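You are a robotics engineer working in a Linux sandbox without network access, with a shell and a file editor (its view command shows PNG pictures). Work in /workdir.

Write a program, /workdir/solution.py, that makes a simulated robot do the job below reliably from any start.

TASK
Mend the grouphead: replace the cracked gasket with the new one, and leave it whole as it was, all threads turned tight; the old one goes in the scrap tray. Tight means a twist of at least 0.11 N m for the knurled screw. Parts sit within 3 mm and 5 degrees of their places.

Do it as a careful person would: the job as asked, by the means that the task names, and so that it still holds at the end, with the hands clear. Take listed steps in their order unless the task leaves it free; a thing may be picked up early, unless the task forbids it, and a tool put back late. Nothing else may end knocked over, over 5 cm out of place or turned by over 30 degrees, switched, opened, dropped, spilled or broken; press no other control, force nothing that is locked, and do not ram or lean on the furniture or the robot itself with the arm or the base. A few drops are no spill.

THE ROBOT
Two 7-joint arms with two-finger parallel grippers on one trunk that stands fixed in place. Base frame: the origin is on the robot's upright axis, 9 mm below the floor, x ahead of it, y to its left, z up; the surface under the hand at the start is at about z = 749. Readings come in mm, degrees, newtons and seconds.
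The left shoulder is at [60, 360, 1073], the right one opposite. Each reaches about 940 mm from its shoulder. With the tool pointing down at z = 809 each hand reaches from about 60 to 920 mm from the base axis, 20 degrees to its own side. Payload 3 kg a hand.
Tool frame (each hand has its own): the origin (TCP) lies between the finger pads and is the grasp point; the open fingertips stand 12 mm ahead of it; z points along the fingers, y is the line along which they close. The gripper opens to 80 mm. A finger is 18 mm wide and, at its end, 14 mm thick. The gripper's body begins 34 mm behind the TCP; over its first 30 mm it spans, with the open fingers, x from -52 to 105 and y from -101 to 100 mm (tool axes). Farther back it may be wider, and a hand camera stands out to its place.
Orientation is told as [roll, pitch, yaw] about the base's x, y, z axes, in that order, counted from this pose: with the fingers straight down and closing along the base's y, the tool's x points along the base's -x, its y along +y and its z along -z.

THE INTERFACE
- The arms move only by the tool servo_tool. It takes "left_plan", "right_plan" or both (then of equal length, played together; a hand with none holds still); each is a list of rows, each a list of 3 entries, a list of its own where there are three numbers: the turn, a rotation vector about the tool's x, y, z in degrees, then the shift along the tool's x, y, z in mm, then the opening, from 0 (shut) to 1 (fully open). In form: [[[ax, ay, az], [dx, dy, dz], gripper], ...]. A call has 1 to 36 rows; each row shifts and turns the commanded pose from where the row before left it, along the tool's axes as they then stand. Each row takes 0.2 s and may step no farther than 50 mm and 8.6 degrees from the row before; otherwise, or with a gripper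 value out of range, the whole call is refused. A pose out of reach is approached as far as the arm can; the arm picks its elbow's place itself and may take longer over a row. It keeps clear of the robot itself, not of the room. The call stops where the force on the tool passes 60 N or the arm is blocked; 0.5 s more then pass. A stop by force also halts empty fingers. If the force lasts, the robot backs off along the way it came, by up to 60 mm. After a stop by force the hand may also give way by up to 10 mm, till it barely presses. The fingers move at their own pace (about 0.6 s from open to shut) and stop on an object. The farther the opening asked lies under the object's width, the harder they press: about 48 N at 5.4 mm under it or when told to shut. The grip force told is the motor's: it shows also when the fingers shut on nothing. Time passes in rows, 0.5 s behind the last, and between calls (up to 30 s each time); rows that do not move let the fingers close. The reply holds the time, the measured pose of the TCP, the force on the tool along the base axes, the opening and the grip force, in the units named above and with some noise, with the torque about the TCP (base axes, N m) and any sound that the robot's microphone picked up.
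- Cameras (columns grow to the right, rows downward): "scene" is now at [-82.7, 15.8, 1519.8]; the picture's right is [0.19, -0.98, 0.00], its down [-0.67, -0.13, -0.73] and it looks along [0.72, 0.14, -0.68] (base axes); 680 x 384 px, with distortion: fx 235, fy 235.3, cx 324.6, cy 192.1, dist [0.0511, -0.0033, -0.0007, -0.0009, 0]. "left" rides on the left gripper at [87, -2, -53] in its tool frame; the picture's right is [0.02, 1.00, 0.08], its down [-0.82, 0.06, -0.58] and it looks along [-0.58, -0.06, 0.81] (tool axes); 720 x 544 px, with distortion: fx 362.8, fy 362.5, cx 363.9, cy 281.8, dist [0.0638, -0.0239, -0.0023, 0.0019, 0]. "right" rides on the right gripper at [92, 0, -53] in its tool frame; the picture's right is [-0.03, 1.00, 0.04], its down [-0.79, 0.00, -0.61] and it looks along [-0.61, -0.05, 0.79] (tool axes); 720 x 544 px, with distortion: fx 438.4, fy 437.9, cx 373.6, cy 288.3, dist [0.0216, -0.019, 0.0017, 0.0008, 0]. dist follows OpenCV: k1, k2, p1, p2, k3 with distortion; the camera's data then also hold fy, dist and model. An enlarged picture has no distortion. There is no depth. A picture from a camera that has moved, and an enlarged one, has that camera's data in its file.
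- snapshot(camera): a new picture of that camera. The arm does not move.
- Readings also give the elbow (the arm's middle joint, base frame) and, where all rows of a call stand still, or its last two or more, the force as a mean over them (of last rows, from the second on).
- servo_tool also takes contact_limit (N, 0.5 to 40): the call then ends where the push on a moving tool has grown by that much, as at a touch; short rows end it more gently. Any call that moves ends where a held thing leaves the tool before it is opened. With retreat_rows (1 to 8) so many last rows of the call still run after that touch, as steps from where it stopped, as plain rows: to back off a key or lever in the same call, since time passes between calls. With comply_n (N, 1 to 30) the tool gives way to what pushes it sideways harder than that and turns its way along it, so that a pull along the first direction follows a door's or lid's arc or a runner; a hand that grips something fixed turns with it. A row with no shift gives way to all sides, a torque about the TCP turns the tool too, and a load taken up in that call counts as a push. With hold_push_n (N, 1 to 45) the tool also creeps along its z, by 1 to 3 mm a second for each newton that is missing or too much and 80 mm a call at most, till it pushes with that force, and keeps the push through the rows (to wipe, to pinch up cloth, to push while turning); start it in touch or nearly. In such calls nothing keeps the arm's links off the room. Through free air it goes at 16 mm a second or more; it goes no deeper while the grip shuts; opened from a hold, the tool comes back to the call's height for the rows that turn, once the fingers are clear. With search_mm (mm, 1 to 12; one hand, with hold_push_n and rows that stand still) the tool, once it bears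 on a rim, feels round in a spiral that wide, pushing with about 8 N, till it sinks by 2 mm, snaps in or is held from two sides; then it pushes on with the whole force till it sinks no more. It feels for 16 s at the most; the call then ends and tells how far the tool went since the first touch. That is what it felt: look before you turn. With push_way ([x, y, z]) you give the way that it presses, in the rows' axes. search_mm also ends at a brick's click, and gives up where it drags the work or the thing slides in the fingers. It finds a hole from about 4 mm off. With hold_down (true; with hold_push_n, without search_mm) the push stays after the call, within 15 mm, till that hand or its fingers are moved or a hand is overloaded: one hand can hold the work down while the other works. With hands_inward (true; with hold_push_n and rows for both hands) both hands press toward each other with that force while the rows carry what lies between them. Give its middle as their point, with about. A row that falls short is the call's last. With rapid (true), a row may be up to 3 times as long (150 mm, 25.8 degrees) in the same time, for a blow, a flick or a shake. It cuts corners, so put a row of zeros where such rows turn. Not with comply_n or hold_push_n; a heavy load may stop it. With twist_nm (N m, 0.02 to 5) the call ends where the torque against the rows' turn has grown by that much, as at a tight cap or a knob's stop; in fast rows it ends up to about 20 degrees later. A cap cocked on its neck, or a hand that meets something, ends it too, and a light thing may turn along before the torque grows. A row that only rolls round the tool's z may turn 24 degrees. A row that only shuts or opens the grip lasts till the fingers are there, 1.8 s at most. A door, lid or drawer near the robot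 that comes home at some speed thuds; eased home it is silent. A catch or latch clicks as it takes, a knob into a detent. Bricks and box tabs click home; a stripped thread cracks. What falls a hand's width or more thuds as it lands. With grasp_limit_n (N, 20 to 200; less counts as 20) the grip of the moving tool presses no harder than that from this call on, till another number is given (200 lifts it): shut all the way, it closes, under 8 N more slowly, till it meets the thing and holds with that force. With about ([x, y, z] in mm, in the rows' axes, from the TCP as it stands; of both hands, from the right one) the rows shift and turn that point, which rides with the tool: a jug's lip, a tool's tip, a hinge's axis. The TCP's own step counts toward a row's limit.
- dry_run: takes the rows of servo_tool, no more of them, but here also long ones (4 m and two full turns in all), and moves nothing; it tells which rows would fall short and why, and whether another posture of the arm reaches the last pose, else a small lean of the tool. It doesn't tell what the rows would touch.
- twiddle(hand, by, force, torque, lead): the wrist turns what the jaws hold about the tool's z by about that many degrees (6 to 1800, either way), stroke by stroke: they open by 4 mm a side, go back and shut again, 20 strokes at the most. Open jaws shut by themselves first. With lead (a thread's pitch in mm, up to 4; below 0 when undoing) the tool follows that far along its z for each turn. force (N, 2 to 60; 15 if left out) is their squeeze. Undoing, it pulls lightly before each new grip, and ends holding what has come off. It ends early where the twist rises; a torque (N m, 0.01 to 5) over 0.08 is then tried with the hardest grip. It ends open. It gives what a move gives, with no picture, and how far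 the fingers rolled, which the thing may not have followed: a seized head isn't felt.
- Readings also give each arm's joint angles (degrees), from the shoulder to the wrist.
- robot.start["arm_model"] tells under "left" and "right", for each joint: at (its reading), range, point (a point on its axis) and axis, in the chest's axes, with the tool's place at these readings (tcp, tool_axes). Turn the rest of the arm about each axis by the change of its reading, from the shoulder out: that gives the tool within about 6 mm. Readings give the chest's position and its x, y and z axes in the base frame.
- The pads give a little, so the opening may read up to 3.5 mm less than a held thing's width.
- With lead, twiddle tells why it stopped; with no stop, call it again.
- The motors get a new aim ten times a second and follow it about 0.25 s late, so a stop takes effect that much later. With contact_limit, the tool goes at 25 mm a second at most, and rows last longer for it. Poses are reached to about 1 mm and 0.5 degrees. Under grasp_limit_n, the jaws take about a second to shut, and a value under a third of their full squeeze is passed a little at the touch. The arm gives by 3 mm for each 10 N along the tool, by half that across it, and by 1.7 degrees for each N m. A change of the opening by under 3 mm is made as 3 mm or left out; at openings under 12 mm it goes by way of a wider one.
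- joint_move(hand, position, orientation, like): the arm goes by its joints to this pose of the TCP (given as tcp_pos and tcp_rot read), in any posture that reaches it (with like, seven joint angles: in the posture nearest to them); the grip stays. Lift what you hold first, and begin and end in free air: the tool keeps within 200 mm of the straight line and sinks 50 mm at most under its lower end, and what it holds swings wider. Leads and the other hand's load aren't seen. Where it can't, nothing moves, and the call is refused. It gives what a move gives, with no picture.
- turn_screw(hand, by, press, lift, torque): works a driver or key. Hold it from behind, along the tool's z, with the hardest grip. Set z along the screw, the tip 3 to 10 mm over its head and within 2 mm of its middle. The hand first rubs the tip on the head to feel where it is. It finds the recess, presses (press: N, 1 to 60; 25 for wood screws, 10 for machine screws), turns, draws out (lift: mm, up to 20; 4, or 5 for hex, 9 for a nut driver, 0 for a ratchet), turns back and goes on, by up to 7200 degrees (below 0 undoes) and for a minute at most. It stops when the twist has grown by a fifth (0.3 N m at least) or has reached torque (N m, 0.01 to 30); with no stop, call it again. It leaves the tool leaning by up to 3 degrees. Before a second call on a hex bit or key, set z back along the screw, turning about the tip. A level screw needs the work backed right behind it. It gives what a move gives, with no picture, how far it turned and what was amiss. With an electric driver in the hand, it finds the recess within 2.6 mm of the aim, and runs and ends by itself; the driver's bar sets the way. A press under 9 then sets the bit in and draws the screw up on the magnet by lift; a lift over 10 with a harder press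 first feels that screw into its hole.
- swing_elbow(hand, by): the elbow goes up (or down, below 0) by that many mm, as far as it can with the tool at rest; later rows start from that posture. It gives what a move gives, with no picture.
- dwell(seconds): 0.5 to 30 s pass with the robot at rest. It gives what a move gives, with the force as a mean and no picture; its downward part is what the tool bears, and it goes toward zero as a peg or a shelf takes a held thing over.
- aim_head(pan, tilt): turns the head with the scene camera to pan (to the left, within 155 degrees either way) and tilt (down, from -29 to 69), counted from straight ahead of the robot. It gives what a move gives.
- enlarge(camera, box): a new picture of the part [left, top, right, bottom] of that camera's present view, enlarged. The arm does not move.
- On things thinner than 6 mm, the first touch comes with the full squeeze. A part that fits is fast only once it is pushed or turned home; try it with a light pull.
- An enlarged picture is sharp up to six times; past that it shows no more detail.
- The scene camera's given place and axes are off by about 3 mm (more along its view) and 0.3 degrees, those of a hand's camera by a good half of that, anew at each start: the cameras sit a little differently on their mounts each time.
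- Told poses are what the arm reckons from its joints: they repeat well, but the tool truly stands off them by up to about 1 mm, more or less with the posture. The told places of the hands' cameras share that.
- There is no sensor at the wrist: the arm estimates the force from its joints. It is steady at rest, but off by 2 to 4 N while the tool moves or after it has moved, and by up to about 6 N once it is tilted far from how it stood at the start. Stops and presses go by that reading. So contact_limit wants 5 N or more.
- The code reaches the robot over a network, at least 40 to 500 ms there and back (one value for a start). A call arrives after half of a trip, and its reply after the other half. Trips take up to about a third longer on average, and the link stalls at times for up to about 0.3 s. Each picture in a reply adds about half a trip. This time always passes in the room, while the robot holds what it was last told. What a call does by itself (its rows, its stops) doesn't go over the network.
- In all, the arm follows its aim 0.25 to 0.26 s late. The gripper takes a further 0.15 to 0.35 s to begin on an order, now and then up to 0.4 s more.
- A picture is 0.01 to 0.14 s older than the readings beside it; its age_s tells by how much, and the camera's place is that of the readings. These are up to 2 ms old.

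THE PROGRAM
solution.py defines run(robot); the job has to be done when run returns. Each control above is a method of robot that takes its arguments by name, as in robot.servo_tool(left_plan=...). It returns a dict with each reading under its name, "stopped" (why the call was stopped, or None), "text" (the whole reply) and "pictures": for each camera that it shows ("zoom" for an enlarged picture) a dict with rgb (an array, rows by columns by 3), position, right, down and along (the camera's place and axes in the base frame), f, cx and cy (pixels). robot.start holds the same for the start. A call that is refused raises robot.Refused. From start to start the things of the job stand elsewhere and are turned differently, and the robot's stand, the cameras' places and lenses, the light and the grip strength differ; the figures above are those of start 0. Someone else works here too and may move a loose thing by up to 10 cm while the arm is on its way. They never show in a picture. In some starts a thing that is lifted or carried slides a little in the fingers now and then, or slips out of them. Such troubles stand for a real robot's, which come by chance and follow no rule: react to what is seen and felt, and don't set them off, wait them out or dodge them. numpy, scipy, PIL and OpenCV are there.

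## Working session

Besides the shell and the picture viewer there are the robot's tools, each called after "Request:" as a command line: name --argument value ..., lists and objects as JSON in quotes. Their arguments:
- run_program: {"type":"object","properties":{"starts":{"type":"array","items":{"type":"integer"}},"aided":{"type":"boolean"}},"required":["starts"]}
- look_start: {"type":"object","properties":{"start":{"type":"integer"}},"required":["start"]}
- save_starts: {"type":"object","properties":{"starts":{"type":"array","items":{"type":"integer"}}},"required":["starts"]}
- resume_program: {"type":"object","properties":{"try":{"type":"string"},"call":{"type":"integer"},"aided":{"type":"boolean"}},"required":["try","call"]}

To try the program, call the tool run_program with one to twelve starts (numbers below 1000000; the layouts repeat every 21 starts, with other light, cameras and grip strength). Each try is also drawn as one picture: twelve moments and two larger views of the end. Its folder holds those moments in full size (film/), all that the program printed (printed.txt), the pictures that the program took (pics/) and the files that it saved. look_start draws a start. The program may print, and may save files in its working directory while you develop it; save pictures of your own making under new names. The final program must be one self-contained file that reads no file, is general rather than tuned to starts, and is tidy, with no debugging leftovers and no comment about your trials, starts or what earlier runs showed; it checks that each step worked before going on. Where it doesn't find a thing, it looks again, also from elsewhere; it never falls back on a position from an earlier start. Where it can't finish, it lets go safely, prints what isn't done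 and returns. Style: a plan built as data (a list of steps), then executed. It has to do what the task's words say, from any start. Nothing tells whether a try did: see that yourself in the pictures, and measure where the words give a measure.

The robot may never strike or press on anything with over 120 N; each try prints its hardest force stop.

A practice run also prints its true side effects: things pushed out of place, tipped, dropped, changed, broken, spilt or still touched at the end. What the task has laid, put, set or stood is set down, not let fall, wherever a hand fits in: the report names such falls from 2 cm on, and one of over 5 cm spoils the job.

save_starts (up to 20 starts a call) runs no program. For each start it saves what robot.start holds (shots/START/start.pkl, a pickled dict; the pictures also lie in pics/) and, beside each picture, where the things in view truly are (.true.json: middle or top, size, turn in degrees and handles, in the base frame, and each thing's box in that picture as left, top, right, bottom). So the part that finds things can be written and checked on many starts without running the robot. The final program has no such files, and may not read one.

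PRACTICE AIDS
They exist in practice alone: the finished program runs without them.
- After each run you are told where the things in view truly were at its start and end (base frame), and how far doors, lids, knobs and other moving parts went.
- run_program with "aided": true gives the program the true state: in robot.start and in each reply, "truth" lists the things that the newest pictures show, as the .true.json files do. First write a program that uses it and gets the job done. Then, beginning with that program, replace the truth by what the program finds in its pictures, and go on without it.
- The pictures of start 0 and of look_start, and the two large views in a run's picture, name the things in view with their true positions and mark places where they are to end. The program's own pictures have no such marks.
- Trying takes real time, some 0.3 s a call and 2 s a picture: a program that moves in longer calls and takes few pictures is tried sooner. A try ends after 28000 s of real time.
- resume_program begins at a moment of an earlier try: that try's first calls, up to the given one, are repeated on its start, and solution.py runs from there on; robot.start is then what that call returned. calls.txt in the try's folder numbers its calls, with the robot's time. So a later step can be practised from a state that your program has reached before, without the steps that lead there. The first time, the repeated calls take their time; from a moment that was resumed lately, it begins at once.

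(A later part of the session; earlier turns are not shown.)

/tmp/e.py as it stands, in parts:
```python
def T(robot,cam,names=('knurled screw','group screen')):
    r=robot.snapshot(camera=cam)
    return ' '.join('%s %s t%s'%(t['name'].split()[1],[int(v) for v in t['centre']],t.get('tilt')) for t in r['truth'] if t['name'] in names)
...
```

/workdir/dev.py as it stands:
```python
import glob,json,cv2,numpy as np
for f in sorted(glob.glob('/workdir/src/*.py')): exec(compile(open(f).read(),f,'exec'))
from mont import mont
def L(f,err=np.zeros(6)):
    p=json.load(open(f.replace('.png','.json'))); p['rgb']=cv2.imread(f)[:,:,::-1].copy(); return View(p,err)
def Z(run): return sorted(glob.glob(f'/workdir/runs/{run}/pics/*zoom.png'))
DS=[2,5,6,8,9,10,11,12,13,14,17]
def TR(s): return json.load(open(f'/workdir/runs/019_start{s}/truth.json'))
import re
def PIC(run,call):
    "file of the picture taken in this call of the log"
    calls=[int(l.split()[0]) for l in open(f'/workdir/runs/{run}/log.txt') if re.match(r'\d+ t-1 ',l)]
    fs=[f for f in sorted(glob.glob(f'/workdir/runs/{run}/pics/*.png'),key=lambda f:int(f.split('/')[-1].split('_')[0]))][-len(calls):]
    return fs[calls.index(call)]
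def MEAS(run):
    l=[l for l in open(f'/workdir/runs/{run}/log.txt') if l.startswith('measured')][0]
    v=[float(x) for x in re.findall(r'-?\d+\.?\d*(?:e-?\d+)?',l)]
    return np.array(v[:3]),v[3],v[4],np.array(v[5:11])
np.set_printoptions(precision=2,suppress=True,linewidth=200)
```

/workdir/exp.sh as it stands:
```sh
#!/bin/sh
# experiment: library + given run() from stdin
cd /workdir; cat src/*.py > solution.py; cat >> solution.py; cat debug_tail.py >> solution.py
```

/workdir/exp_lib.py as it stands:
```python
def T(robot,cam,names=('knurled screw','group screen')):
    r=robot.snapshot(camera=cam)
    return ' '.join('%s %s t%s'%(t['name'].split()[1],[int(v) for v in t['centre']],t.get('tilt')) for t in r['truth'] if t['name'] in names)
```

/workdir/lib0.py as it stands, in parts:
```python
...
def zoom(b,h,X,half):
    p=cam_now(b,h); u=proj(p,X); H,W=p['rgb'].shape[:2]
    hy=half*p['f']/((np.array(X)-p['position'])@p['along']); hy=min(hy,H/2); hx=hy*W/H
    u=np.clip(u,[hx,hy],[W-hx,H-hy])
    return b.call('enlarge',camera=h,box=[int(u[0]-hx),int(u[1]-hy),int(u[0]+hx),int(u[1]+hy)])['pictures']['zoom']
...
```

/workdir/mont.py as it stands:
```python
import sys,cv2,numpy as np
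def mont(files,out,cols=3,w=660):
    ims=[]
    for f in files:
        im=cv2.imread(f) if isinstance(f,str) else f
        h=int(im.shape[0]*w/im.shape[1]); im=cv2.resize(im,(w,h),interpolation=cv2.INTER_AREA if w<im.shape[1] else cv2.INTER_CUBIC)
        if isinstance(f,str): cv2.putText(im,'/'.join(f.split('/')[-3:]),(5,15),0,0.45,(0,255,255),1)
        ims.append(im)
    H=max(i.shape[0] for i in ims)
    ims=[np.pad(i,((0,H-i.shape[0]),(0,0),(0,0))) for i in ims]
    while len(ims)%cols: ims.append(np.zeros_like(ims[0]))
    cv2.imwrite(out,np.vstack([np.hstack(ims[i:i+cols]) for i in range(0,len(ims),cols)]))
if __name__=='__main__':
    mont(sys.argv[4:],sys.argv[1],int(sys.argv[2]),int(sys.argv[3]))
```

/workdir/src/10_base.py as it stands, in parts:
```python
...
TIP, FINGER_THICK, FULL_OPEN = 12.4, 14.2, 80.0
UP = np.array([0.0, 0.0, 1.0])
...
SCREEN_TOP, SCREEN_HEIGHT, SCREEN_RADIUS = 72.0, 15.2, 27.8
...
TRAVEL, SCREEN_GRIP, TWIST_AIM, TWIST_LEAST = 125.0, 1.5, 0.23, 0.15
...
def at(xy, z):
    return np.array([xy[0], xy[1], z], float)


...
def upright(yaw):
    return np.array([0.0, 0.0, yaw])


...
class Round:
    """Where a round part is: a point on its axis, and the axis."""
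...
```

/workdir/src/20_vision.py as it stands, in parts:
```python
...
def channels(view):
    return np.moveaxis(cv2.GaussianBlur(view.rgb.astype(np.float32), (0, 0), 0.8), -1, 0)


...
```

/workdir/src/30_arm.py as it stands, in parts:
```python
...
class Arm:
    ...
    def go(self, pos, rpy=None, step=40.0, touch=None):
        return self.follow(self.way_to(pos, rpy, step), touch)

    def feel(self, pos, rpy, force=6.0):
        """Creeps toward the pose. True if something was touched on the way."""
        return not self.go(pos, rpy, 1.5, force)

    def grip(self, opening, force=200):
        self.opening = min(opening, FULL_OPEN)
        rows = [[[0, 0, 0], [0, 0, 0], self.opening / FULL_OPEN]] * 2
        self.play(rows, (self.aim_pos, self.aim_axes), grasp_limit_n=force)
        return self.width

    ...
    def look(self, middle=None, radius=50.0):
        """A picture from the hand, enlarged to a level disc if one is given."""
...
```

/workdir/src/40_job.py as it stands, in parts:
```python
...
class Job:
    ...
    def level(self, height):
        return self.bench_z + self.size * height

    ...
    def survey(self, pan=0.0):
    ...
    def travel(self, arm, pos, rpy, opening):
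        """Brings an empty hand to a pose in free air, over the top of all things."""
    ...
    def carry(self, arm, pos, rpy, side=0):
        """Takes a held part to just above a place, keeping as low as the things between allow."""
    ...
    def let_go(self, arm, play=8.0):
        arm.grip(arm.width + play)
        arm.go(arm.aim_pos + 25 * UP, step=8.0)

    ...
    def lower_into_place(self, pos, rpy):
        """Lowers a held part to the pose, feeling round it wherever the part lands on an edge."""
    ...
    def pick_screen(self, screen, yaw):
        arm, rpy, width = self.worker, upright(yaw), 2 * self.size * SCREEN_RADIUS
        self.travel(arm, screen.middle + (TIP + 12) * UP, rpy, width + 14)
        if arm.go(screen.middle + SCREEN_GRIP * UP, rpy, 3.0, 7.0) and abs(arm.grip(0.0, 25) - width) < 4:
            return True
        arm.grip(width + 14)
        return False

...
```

View /workdir/m.png

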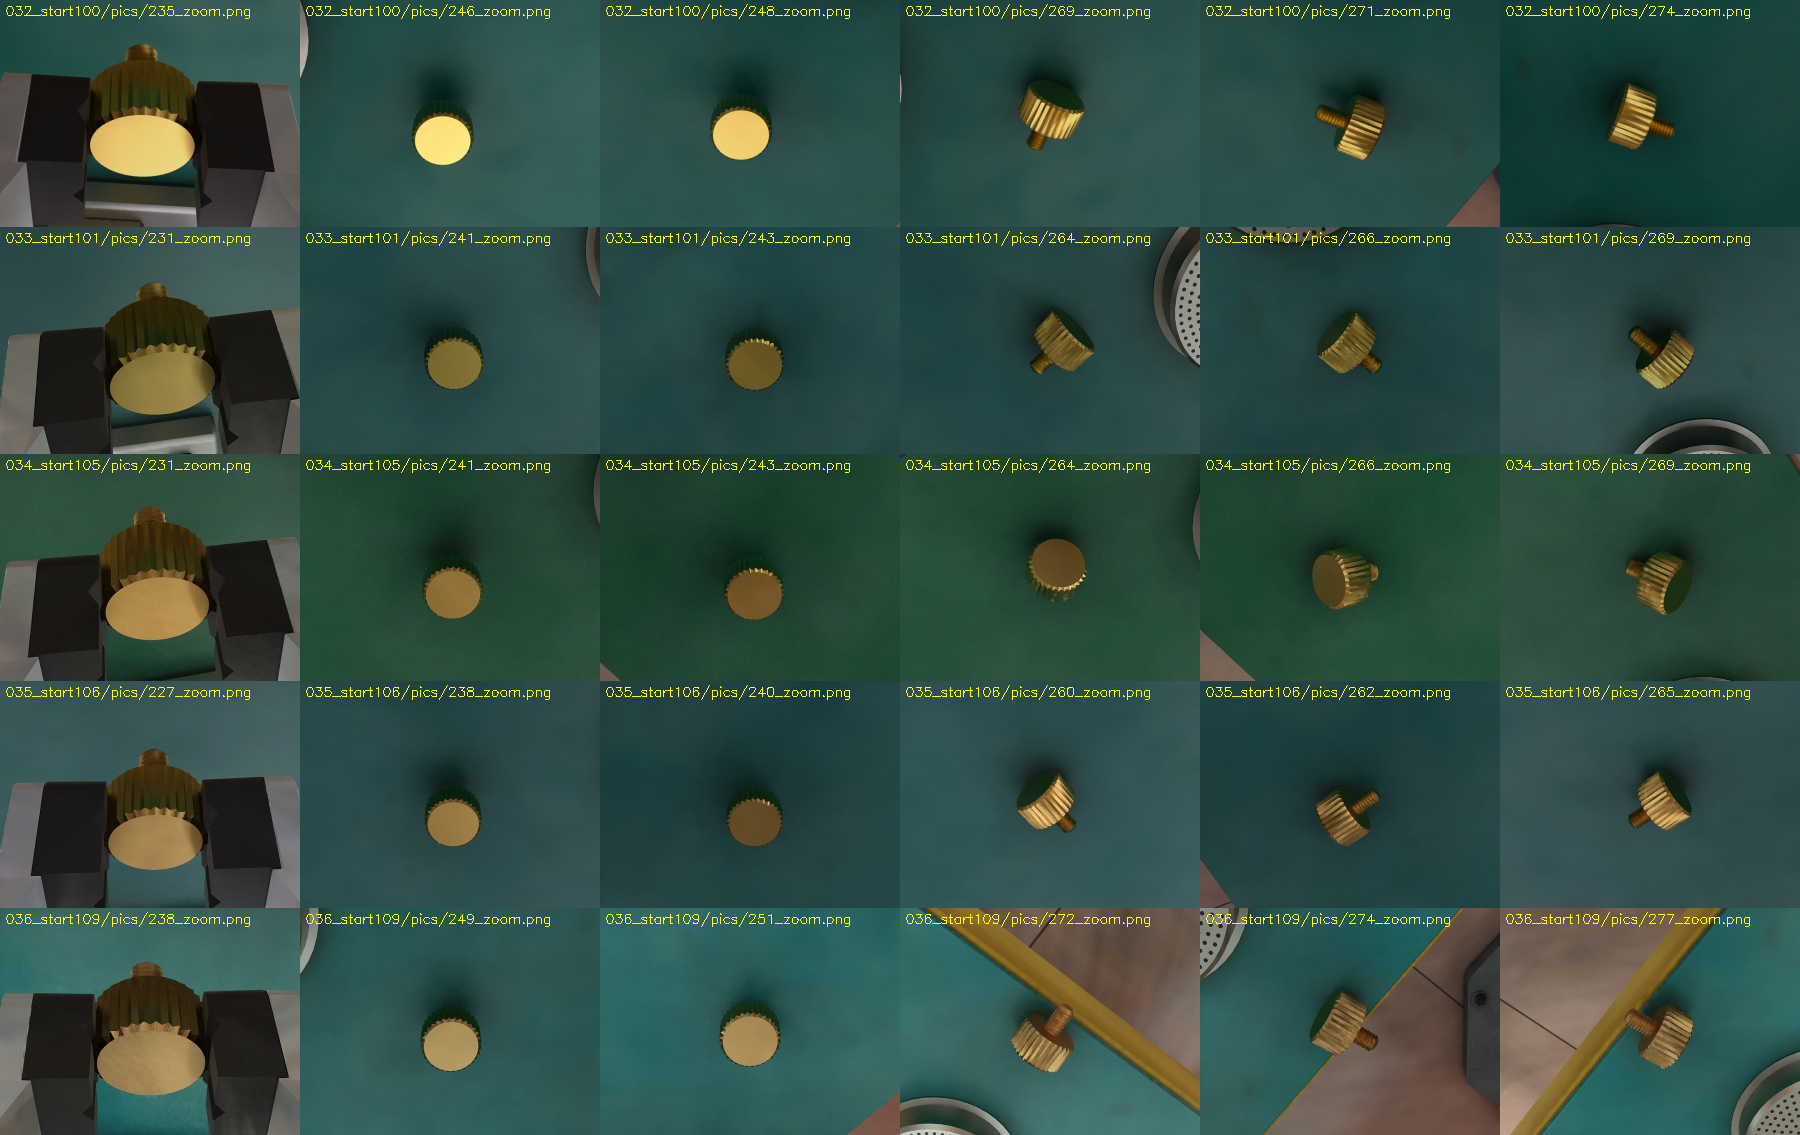

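```bash
cd /workdir && cat exp_lib.py - > /tmp/e.py <<'E'
def run(robot):
    job=Job(robot); arm=job.worker=job.arms[0]
    s=job.size=1.032; bz=job.bench_z=749.69; job.axis=np.array([750.1,7.2,bz]); job.yaw=3.5
    job.survey()
    rpy=upright(3.5); c=np.array([600.8,151.7,0])
    p=at(c,bz+15.2*s+TIP+2)
    job.travel(arm,p+15*UP,rpy,30); arm.go(p,rpy,3.0,6); arm.grip(0,25); arm.go(p+20*UP,rpy,3.0)
    q=at(c+[-10,-arm.side*80,0],bz+10*s+TIP+2)
    arm.go(at(q,arm.aim_pos[2]),rpy,10); arm.go(q+5*UP,rpy,4); arm.feel(q-4*UP,rpy,5); q=at(arm.pos,q[2]); job.let_go(arm,12)
    job.pick_screen(Round(at(c,bz+15.2*s),UP),3.5)
    pos=at(job.axis,job.level(SCREEN_TOP)+SCREEN_GRIP); job.carry(arm,pos,rpy)
    for off in ((0,0),(2,0),(0,-3),(-4,0),(0,6),(0.8,0)):
        arm.go(pos+at(off,14),rpy,3); t=arm.feel(pos+at(off,-4),rpy,6); print('R screen',off,t,arm.pos-pos,T(robot,'left',('group screen',))); arm.go(arm.aim_pos+14*UP,rpy,3)
    job.lower_into_place(pos+[.8,0,0],rpy); job.let_go(arm,14)
    print('R',T(robot,'left'))
    job.travel(arm,q+15*UP,rpy,30); arm.go(q,rpy,3.0,6); print('R w',arm.grip(0))
    pos=at(job.axis,job.level(SCREEN_TOP)+q[2]-bz); job.carry(arm,pos,rpy)
    for off in ((0,0),(.7,0),(-.7,0),(0,.7),(0,-.7),(1.4,0),(-1.4,0),(0,1.4),(0,-1.4),(2.1,0),(-2.1,0),(0,2.1),(0,-2.1),(0,0)):
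        arm.go(pos+at(off,4),rpy,2); a=arm.pos-pos; t=arm.feel(pos+at(off,-7),rpy,5); print('R screw',off,a,t,arm.pos-pos,T(robot,'left')); arm.go(at(arm.aim_pos,pos[2]+4),rpy,2)
E
./exp.sh < /tmp/e.py
```

```text
(no output)
```

Request:
resume_program --try "024_start101" --call 191 --aided true

```text
start 101: the program ran to its end; ended at 688 s after 122 calls; force stops 0; side effects: the hand isn't clear of bg screen; picture: runs/037_start101/film.png
truly, at the start (base frame, mm): new gasket middle [799.0, -156.0, 754.0], turned 179.0 degrees; group screen middle [750.0, 8.0, 816.0], turned -86.0 degrees; knurled screw middle [750.0, 8.0, 824.0], turned -86.0 degrees; cracked gasket middle [750.0, 8.0, 803.0], turned -86.0 degrees; scrap tray top [718.0, 245.0, 753.0], turned -70.0 degrees; scrap tray middle [718.0, 245.0, 763.0], turned -70.0 degrees; screw holder middle [674.0, -185.0, 758.0], turned -135.0 degrees; returned grouphead middle [777.0, 9.0, 790.0], turned -86.0 degrees
truly, at the end (base frame, mm): new gasket middle [750.0, 8.0, 803.0], turned 145.0 degrees; group screen middle [751.0, 7.0, 816.0], turned -86.0 degrees; knurled screw middle [628.0, 57.0, 759.0], turned 167.0 degrees; cracked gasket middle [717.0, 242.0, 758.0], turned -115.0 degrees; scrap tray top [718.0, 245.0, 753.0], turned -70.0 degrees; returned grouphead middle [777.0, 9.0, 790.0], turned -86.0 degrees; screw holder middle [674.0, -185.0, 758.0], turned -135.0 degrees; scrap tray middle [718.0, 245.0, 763.0], turned -70.0 degrees; leaflet middle [1038.0, -36.0, 881.0], turned -88.0 degrees
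```

```bash
cd /workdir && grep '^R' runs/037_start101/log.txt | cut -c1-230
```

```text
R screen (0, 0) True [0.1  0.6  0.61] screen [750, 8, 816] t0
R screen (2, 0) True [ 2.3  -0.4   0.31] screen [752, 7, 816] t0
R screen (0, -3) True [ 0.   -3.6   0.11] screen [750, 4, 816] t0
R screen (-4, 0) True [-4.1   0.1   0.21] screen [746, 8, 816] t0
R screen (0, 6) True [0.4  6.   0.31] screen [750, 13, 816] t0
R screen (0.8, 0) True [ 0.7  -0.2   0.11] screen [751, 7, 816] t0
R screen [751, 7, 816] t0 screw [590, 72, 759] t0
R w 16.6
R screw (0, 0) [ 0.2  -0.9   3.49] False [ 0.2  -1.3  -7.41] screen [751, 7, 816] t0 screw [628, 57, 759] t0
R screw (0.7, 0) [ 1.2  -0.1   3.59] False [ 1.1  -0.4  -7.71] screen [751, 7, 816] t0 screw [628, 57, 759] t0
R screw (-0.7, 0) [-0.6  -0.2   3.89] False [-0.3  -0.7  -7.61] screen [751, 7, 816] t0 screw [628, 57, 759] t0
R screw (0, 0.7) [-0.5   0.8   3.89] False [-0.2   0.4  -6.81] screen [751, 7, 816] t0 screw [628, 57, 759] t0
R screw (0, -0.7) [ 0.   -0.9   4.29] False [ 0.1  -0.6  -8.01] screen [751, 7, 816] t0 screw [628, 57, 759] t0
R screw (1.4, 0) [1.4  0.3  3.49] False [ 1.5   0.4  -7.51] screen [751, 7, 816] t0 screw [628, 57, 759] t0
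R screw (-1.4, 0) [-1.8  -0.4   3.89] False [-1.5  -0.4  -7.31] screen [751, 7, 816] t0 screw [628, 57, 759] t0
R screw (0, 1.4) [-0.5   1.7   3.39] False [ 0.    1.1  -7.91] screen [751, 7, 816] t0 screw [628, 57, 759] t0
R screw (0, -1.4) [-0.4  -1.2   4.29] False [-0.1  -1.4  -6.91] screen [751, 7, 816] t0 screw [628, 57, 759] t0
R screw (2.1, 0) [2.1  0.4  4.09] False [ 2.   -0.1  -7.41] screen [751, 7, 816] t0 screw [628, 57, 759] t0
R screw (-2.1, 0) [-2.4  -0.3   3.89] False [-2.    0.   -7.31] screen [751, 7, 816] t0 screw [628, 57, 759] t0
R screw (0, 2.1) [0.1  2.3  4.09] False [ 0.5   2.   -7.21] screen [751, 7, 816] t0 screw [628, 57, 759] t0
R screw (0, -2.1) [ 0.4  -2.    3.09] False [ 0.   -2.   -6.61] screen [751, 7, 816] t0 screw [628, 57, 759] t0
R screw (0, 0) [-0.6  -0.8   4.19] False [-0.2  -0.1  -7.41] screen [751, 7, 816] t0 screw [628, 57, 759] t0
```

```bash
cd /workdir && grep -B9 -A8 '^R w' runs/037_start101/log.txt | cut -c1-260
```

```text
56 t590 let_go>go  l [750.7, 7.3, 850.7] [0.0, -0.1, 3.5] w70.6 F[-2.2, -0.6, -3.1] M-0.14 e1151  
57 t-1 T snapshot 
R screen [751, 7, 816] t0 screw [590, 72, 759] t0
58 t591 travel>rise>go  l [750.9, 7.7, 877.8] [0.0, -0.1, 3.5] w70.6 F[-1.3, -0.7, -2.7] M0.03 e1164  
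59 t593 travel>go  l [590.4, 71.6, 879.4] [0.0, 0.0, 3.6] w70.6 F[-1.3, -0.4, -1.3] M0.16 e1304  
60 t595 travel>grip  l [590.7, 71.6, 879.4] [0.0, 0.1, 3.6] w30.6 F[-1.3, -0.4, -1.3] M0.14 e1304  
61 t596 travel>go  l [591.5, 71.8, 790.1] [0.0, 0.1, 3.6] w30.6 F[-1.7, 0.0, -1.6] M-0.04 e1257  
62 t598 go  l [591.3, 71.7, 775.0] [0.0, 0.1, 3.6] w30.6 F[-1.7, -0.3, -0.9] M0.02 e1249  
63 t600 grip  l [591.3, 71.6, 775.2] [0.0, 0.1, 3.6] w16.6 F[-1.8, -0.5, -0.5] M0.02 e1249  
R w 16.6
64 t601 carry>go  l [590.9, 72.0, 813.8] [0.1, 0.1, 3.6] w16.6 F[0.4, -0.7, -1.7] M-0.10 e1272  
65 t603 carry  l [656.3, 45.6, 842.3] [0.2, 0.2, 3.6] w0.0 F[0.0, -0.4, -1.8] M0.01 e1242 stopped in row 5 (left hand): the held thing left the tool 
66 t610 go  l [723.2, 16.5, 849.3] [0.0, 0.1, 3.6] w0.0 F[-0.1, 0.7, -1.5] M0.03 e1186  
67 t614 go  l [750.3, 6.3, 852.2] [0.0, 0.1, 3.6] w0.0 F[-0.1, -0.9, -0.7] M0.02 e1153  
68 t616 feel>go  l [750.3, 5.9, 841.3] [0.0, 0.1, 3.6] w0.0 F[-1.4, 0.0, -1.1] M0.09 e1147  
69 t-1 T snapshot 
R screw (0, 0) [ 0.2  -0.9   3.49] False [ 0.2  -1.3  -7.41] screen [751, 7, 816] t0 screw [628, 57, 759] t0
70 t618 go  l [750.4, 6.0, 852.4] [0.0, 0.1, 3.6] w0.0 F[-0.8, -1.4, -1.4] M-0.04 e1153  
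```

```bash
cd /workdir && cat exp_lib.py - > /tmp/e.py <<'E'
def run(robot):
    job=Job(robot); arm=job.worker=job.arms[0]
    s=job.size=1.032; bz=job.bench_z=749.69; job.axis=np.array([750.1,7.2,bz]); job.yaw=3.5
    job.survey()
    rpy=upright(3.5); q=np.array([628,57,775.0])
    job.travel(arm,q+15*UP,rpy,30); arm.go(q,rpy,3.0,6); print('R w',arm.grip(0))
    pos=at(job.axis,job.level(SCREEN_TOP)+q[2]-bz); job.carry(arm,pos,rpy); arm.look(arm.pos-20*UP,30)
    for off in ((0,0),(.7,0),(-.7,0),(0,.7),(0,-.7),(1.4,0),(-1.4,0),(0,1.4),(0,-1.4),(2.1,0),(-2.1,0),(0,2.1),(0,-2.1),(0,0)):
        arm.go(pos+at(off,4),rpy,2); a=arm.pos-pos; t=arm.feel(pos+at(off,-7),rpy,5); print('R screw',off,a,t,arm.pos-pos,T(robot,'left')); arm.look(arm.pos-20*UP,15); arm.go(at(arm.aim_pos,pos[2]+4),rpy,2)
E
./exp.sh < /tmp/e.py; head -3 runs/037_start101/calls.txt; grep " 60[123]\.. s" runs/037_start101/calls.txt
```

```text
1 1.1 s dwell
2 1.3 s snapshot
3 2.5 s dwell
255 601.3 s servo_tool
256 602.7 s servo_tool
```

Request:
resume_program --try "037_start101" --call 256 --aided true

```text
start 101: the program ran to its end; ended at 708 s after 87 calls; force stops 0; side effects: the hand isn't clear of bg screen; picture: runs/038_start101/film.png
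truly, at the start (base frame, mm): new gasket middle [799.0, -156.0, 754.0], turned 179.0 degrees; group screen middle [750.0, 8.0, 816.0], turned -86.0 degrees; knurled screw middle [750.0, 8.0, 824.0], turned -86.0 degrees; cracked gasket middle [750.0, 8.0, 803.0], turned -86.0 degrees; scrap tray top [718.0, 245.0, 753.0], turned -70.0 degrees; scrap tray middle [718.0, 245.0, 763.0], turned -70.0 degrees; screw holder middle [674.0, -185.0, 758.0], turned -135.0 degrees; returned grouphead middle [777.0, 9.0, 790.0], turned -86.0 degrees
truly, at the end (base frame, mm): new gasket middle [751.0, 8.0, 803.0], turned 145.0 degrees; group screen middle [758.0, 6.0, 816.0], turned -86.0 degrees; knurled screw middle [768.0, 2.0, 831.0], turned 174.0 degrees; returned grouphead middle [777.0, 9.0, 790.0], turned -86.0 degrees; screw holder middle [674.0, -185.0, 758.0], turned -135.0 degrees; scrap tray middle [718.0, 245.0, 763.0], turned -70.0 degrees; leaflet middle [1038.0, -36.0, 881.0], turned -88.0 degrees
```

```bash
cd /workdir && grep '^R' runs/038_start101/log.txt | cut -c1-230; python3 mont.py m.png 5 320 $(ls runs/038_start101/pics/*zoom.png | tail -15)
```

```text
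R w 0.0
R screw (0, 0) [ 0.2 -0.5  4.7] False [ 0.8 -0.5 -7.1] screen [758, 6, 816] t1 screw [766, 3, 831] t53
R screw (0.7, 0) [ 0.3 -0.5  3.9] False [ 0.5  0.2 -7.2] screen [758, 6, 816] t1 screw [766, 3, 831] t53
R screw (-0.7, 0) [-0.4  0.   3.2] False [ 0.  -0.1 -6.9] screen [758, 6, 816] t1 screw [766, 3, 831] t53
R screw (0, 0.7) [ 0.1 -0.1  4.3] False [ 0.1  0.3 -7.2] screen [758, 6, 816] t1 screw [766, 3, 831] t53
R screw (0, -0.7) [ 0.3 -0.5  3.9] False [ 0.3 -0.4 -7.9] screen [758, 6, 816] t1 screw [766, 3, 831] t53
R screw (1.4, 0) [1.3 0.3 4.2] True [ 2.  -0.5  1.1] screen [759, 6, 816] t1 screw [767, 2, 831] t53
R screw (-1.4, 0) [-1.8  0.7  3.9] False [-1.7  0.1 -7.2] screen [759, 6, 816] t1 screw [767, 2, 831] t53
R screw (0, 1.4) [0.2 1.6 3.8] False [-0.3  1.8 -8.1] screen [759, 6, 816] t1 screw [767, 2, 831] t53
R screw (0, -1.4) [ 0.  -1.   3.9] False [-0.2 -1.4 -7.3] screen [759, 6, 816] t1 screw [767, 2, 831] t53
R screw (2.1, 0) [2.1 0.1 3.6] True [ 2.7 -0.1  1. ] screen [759, 6, 816] t1 screw [768, 2, 831] t53
R screw (-2.1, 0) [-2.7 -0.4  4.1] False [-2.3 -0.1 -7.4] screen [758, 6, 816] t1 screw [768, 2, 831] t53
R screw (0, 2.1) [-0.4  1.7  4. ] False [-0.1  2.3 -6.9] screen [758, 6, 816] t1 screw [768, 2, 831] t53
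R screw (0, -2.1) [ 0.  -2.   3.8] False [ 0.  -2.3 -7.4] screen [758, 6, 816] t1 screw [768, 2, 831] t53
R screw (0, 0) [-0.2 -0.1  4.2] False [ 0.2  0.  -6.8] screen [758, 6, 816] t1 screw [768, 2, 831] t53
```

View /workdir/m.png

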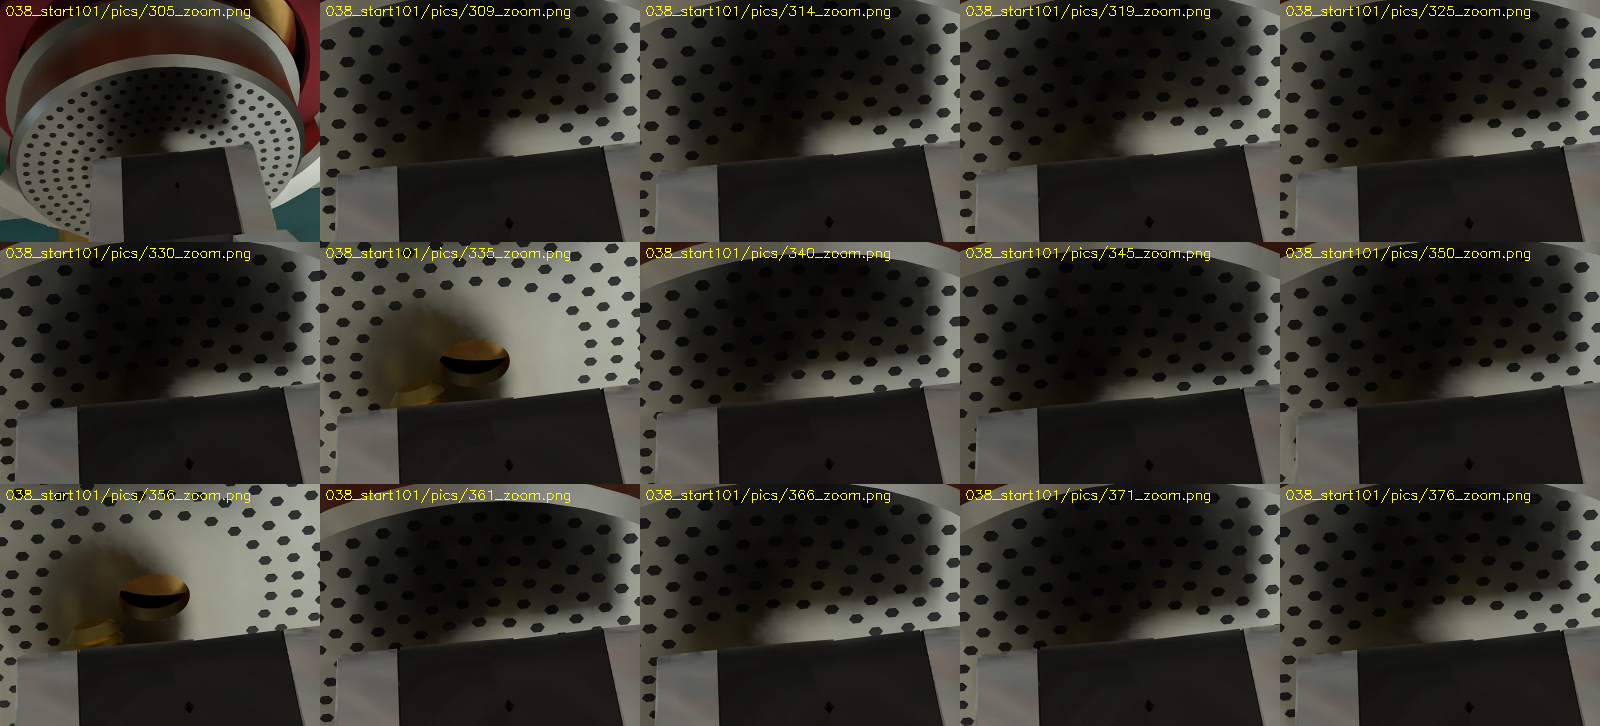

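```bash
cd /workdir && head -4 runs/038_start101/log.txt | cut -c1-150; sed -n 5,7p runs/038_start101/log.txt | cut -c1-200; cat exp_lib.py - > /tmp/e.py <<'E'
def run(robot):
    job=Job(robot); arm=job.worker=job.arms[0]; arm.opening=0
    s=job.size=1.032; bz=job.bench_z=749.69; job.axis=np.array([750.1,7.2,bz]); job.yaw=3.5
    rpy=upright(3.5)
    pos=at(job.axis,job.level(SCREEN_TOP)+775-bz); arm.go(at(arm.pos,pos[2]+12),rpy,10); arm.go(pos+12*UP,rpy,18); arm.look(arm.pos-20*UP,30)
    if arm.width<10: return
    for off in ((0,0),(.7,0),(-.7,0),(0,.7),(0,-.7),(1.4,0),(-1.4,0),(0,1.4),(0,-1.4),(2.1,0),(-2.1,0),(0,2.1),(0,-2.1),(0,0)):
        arm.go(pos+at(off,4),rpy,2); a=arm.pos-pos; t=arm.feel(pos+at(off,-7),rpy,5); print('R screw',off,a,t,arm.pos-pos,T(robot,'left')); arm.look(arm.pos-20*UP,15); arm.go(at(arm.aim_pos,pos[2]+4),rpy,2)
E
./exp.sh < /tmp/e.py
```

```text
1 t605 __init__>__init__ dwell 
2 t-1 __init__>__init__ snapshot 
3 t606 __init__>__init__ dwell 
4 t-1 __init__>__init__ snapshot 
5 t609 survey>park>rise>go  l [749.9, 7.0, 927.3] [-0.1, -0.1, 3.6] w16.6 F[0.3, -0.8, -1.4] M-0.08 e1184  
6 t613 survey>park>go  l [401.8, 519.8, 1028.5] [-0.1, 0.1, -0.3] w16.6 F[-0.5, -0.2, -1.0] M0.01 e1324  
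7 t614 survey aim_head 
```

Request:
resume_program --try "037_start101" --call 254 --aided true

```text
start 101: the program ran to its end; ended at 687 s after 77 calls; force stops 0; side effects: bg screw is still touched; picture: runs/039_start101/film.png
truly, at the start (base frame, mm): new gasket middle [799.0, -156.0, 754.0], turned 179.0 degrees; group screen middle [750.0, 8.0, 816.0], turned -86.0 degrees; knurled screw middle [750.0, 8.0, 824.0], turned -86.0 degrees; cracked gasket middle [750.0, 8.0, 803.0], turned -86.0 degrees; scrap tray top [718.0, 245.0, 753.0], turned -70.0 degrees; scrap tray middle [718.0, 245.0, 763.0], turned -70.0 degrees; screw holder middle [674.0, -185.0, 758.0], turned -135.0 degrees; returned grouphead middle [777.0, 9.0, 790.0], turned -86.0 degrees
truly, at the end (base frame, mm): new gasket middle [750.0, 6.0, 803.0], turned 145.0 degrees; group screen middle [751.0, 7.0, 816.0], turned -80.0 degrees; knurled screw middle [753.0, 7.0, 841.0], turned 167.0 degrees; returned grouphead middle [776.0, 9.0, 790.0], turned -86.0 degrees; screw holder middle [674.0, -185.0, 758.0], turned -135.0 degrees; scrap tray middle [718.0, 245.0, 763.0], turned -70.0 degrees; leaflet middle [1038.0, -36.0, 881.0], turned -88.0 degrees
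```

```bash
cd /workdir && grep '^R' runs/039_start101/log.txt | cut -c1-230; python3 mont.py m.png 5 320 $(ls runs/039_start101/pics/*zoom.png | tail -15)
```

```text
R screw (0, 0) [0.  0.  3.8] True [ 0.5 -0.1 -3.6] screen [752, 7, 816] t0 screw [749, 7, 833] t0
R screw (0.7, 0) [ 0.3 -0.1  3.7] False [ 0.6  0.1 -5.9] screen [750, 7, 816] t0 screw [750, 7, 831] t0
R screw (-0.7, 0) [-0.7  0.   3.8] True [-0.2 -0.1 -6.1] screen [750, 7, 816] t0 screw [750, 7, 831] t0
R screw (0, 0.7) [-0.8  0.2  4.1] True [-0.5  0.2 -5.9] screen [750, 8, 816] t0 screw [750, 8, 831] t0
R screw (0, -0.7) [-0.3 -0.5  3.5] True [ 0.2  0.3 -6. ] screen [750, 7, 816] t0 screw [750, 7, 831] t0
R screw (1.4, 0) [ 1.2 -0.4  3.8] True [ 1.1  0.1 -5.9] screen [750, 7, 816] t0 screw [750, 7, 831] t0
R screw (-1.4, 0) [-1.2 -0.4  4.1] True [-0.6 -0.5 -4.6] screen [752, 8, 816] t0 screw [752, 7, 833] t14
R screw (0, 1.4) [-0.4  1.   3.6] True [ 0.   1.4 -4.3] screen [752, 8, 816] t0 screw [752, 9, 833] t14
R screw (0, -1.4) [ 0.  -1.   3.6] True [-0.4 -1.5 -4.7] screen [751, 7, 816] t0 screw [752, 6, 832] t14
R screw (2.1, 0) [ 2.  -0.3  3.3] False [ 2.  -0.3 -5.8] screen [752, 7, 816] t0 screw [754, 7, 832] t14
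R screw (-2.1, 0) [-1.6  0.3  4.3] False [-1.9 -0.1 -5.2] screen [752, 7, 816] t0 screw [751, 7, 833] t16
R screw (0, 2.1) [0.  2.3 3.1] False [ 0.   1.6 -6.8] screen [751, 10, 816] t0 screw [753, 9, 831] t16
R screw (0, -2.1) [-0.2 -2.2  2.9] False [ 0.2 -2.2 -4.6] screen [751, 10, 816] t0 screw [753, 5, 833] t16
R screw (0, 0) [-0.3 -0.3  3.9] False [ 0.3  0.3 -7.1] screen [751, 7, 816] t0 screw [753, 8, 831] t16
```

View /workdir/m.png

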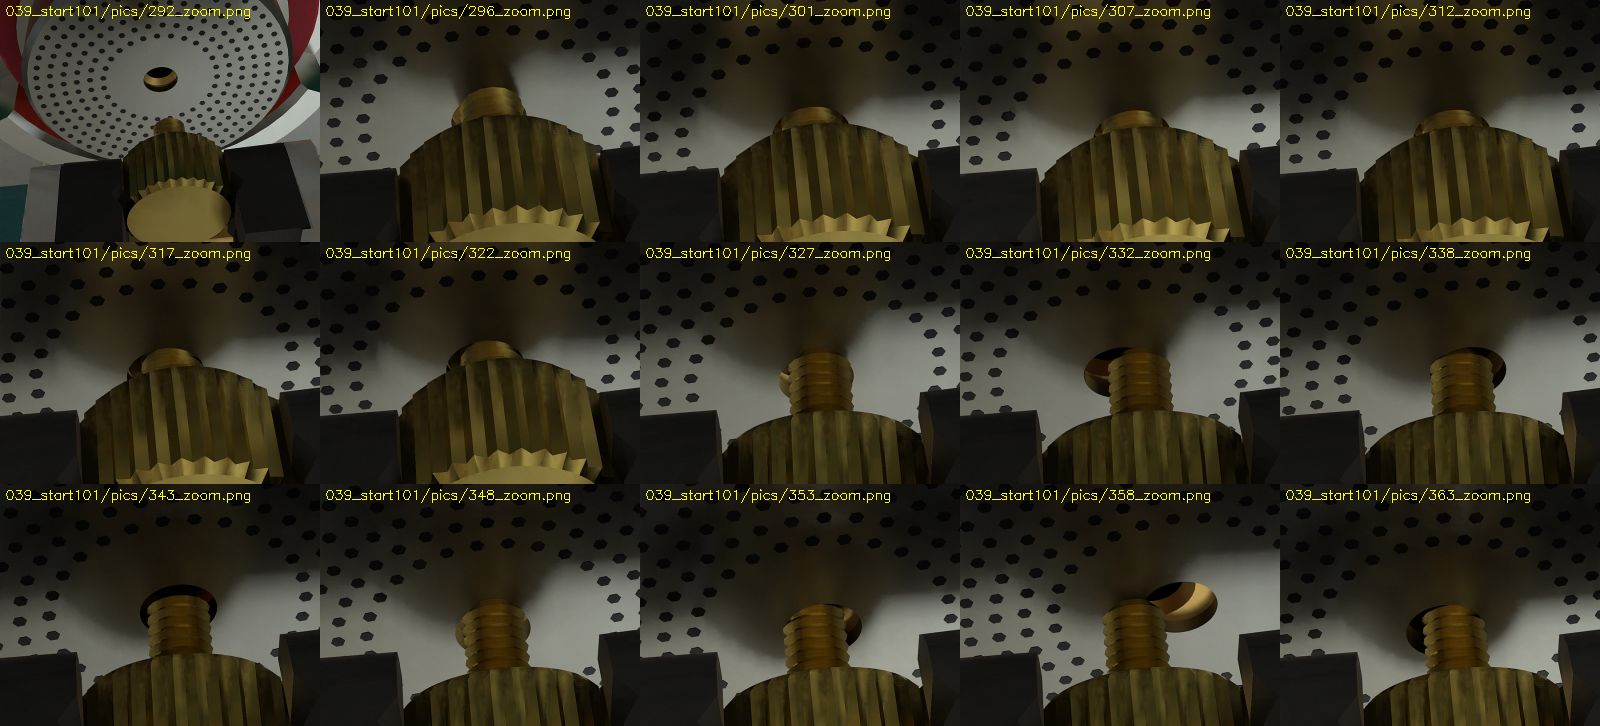

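```bash
cd /workdir
python3 - <<'E'
from dev import *
fs=[]
for run in sorted(glob.glob('runs/03[2-6]_start*')):
    z=sorted(glob.glob(run+'/pics/*zoom.png'))[-9:]
    fs+=[z[i] for i in (0,1,5,7)]
z=Z('039_start101'); fs+=[z[-15],z[-14],z[-13],PIC('024_start101',207)]
t=[]
for f in fs:
    r,g,b=channels(L(f)); m=np.log((np.maximum(r,g)+6)/(b+6))
    t.append(cv2.resize(cv2.applyColorMap(np.uint8(np.clip((m+.2)*170,0,255)),cv2.COLORMAP_JET),(240,181),interpolation=cv2.INTER_AREA))
cv2.imwrite('m.png',np.hstack([np.vstack(t[i:i+4]) for i in range(0,24,4)]))
E
```

```text
(no output)
```

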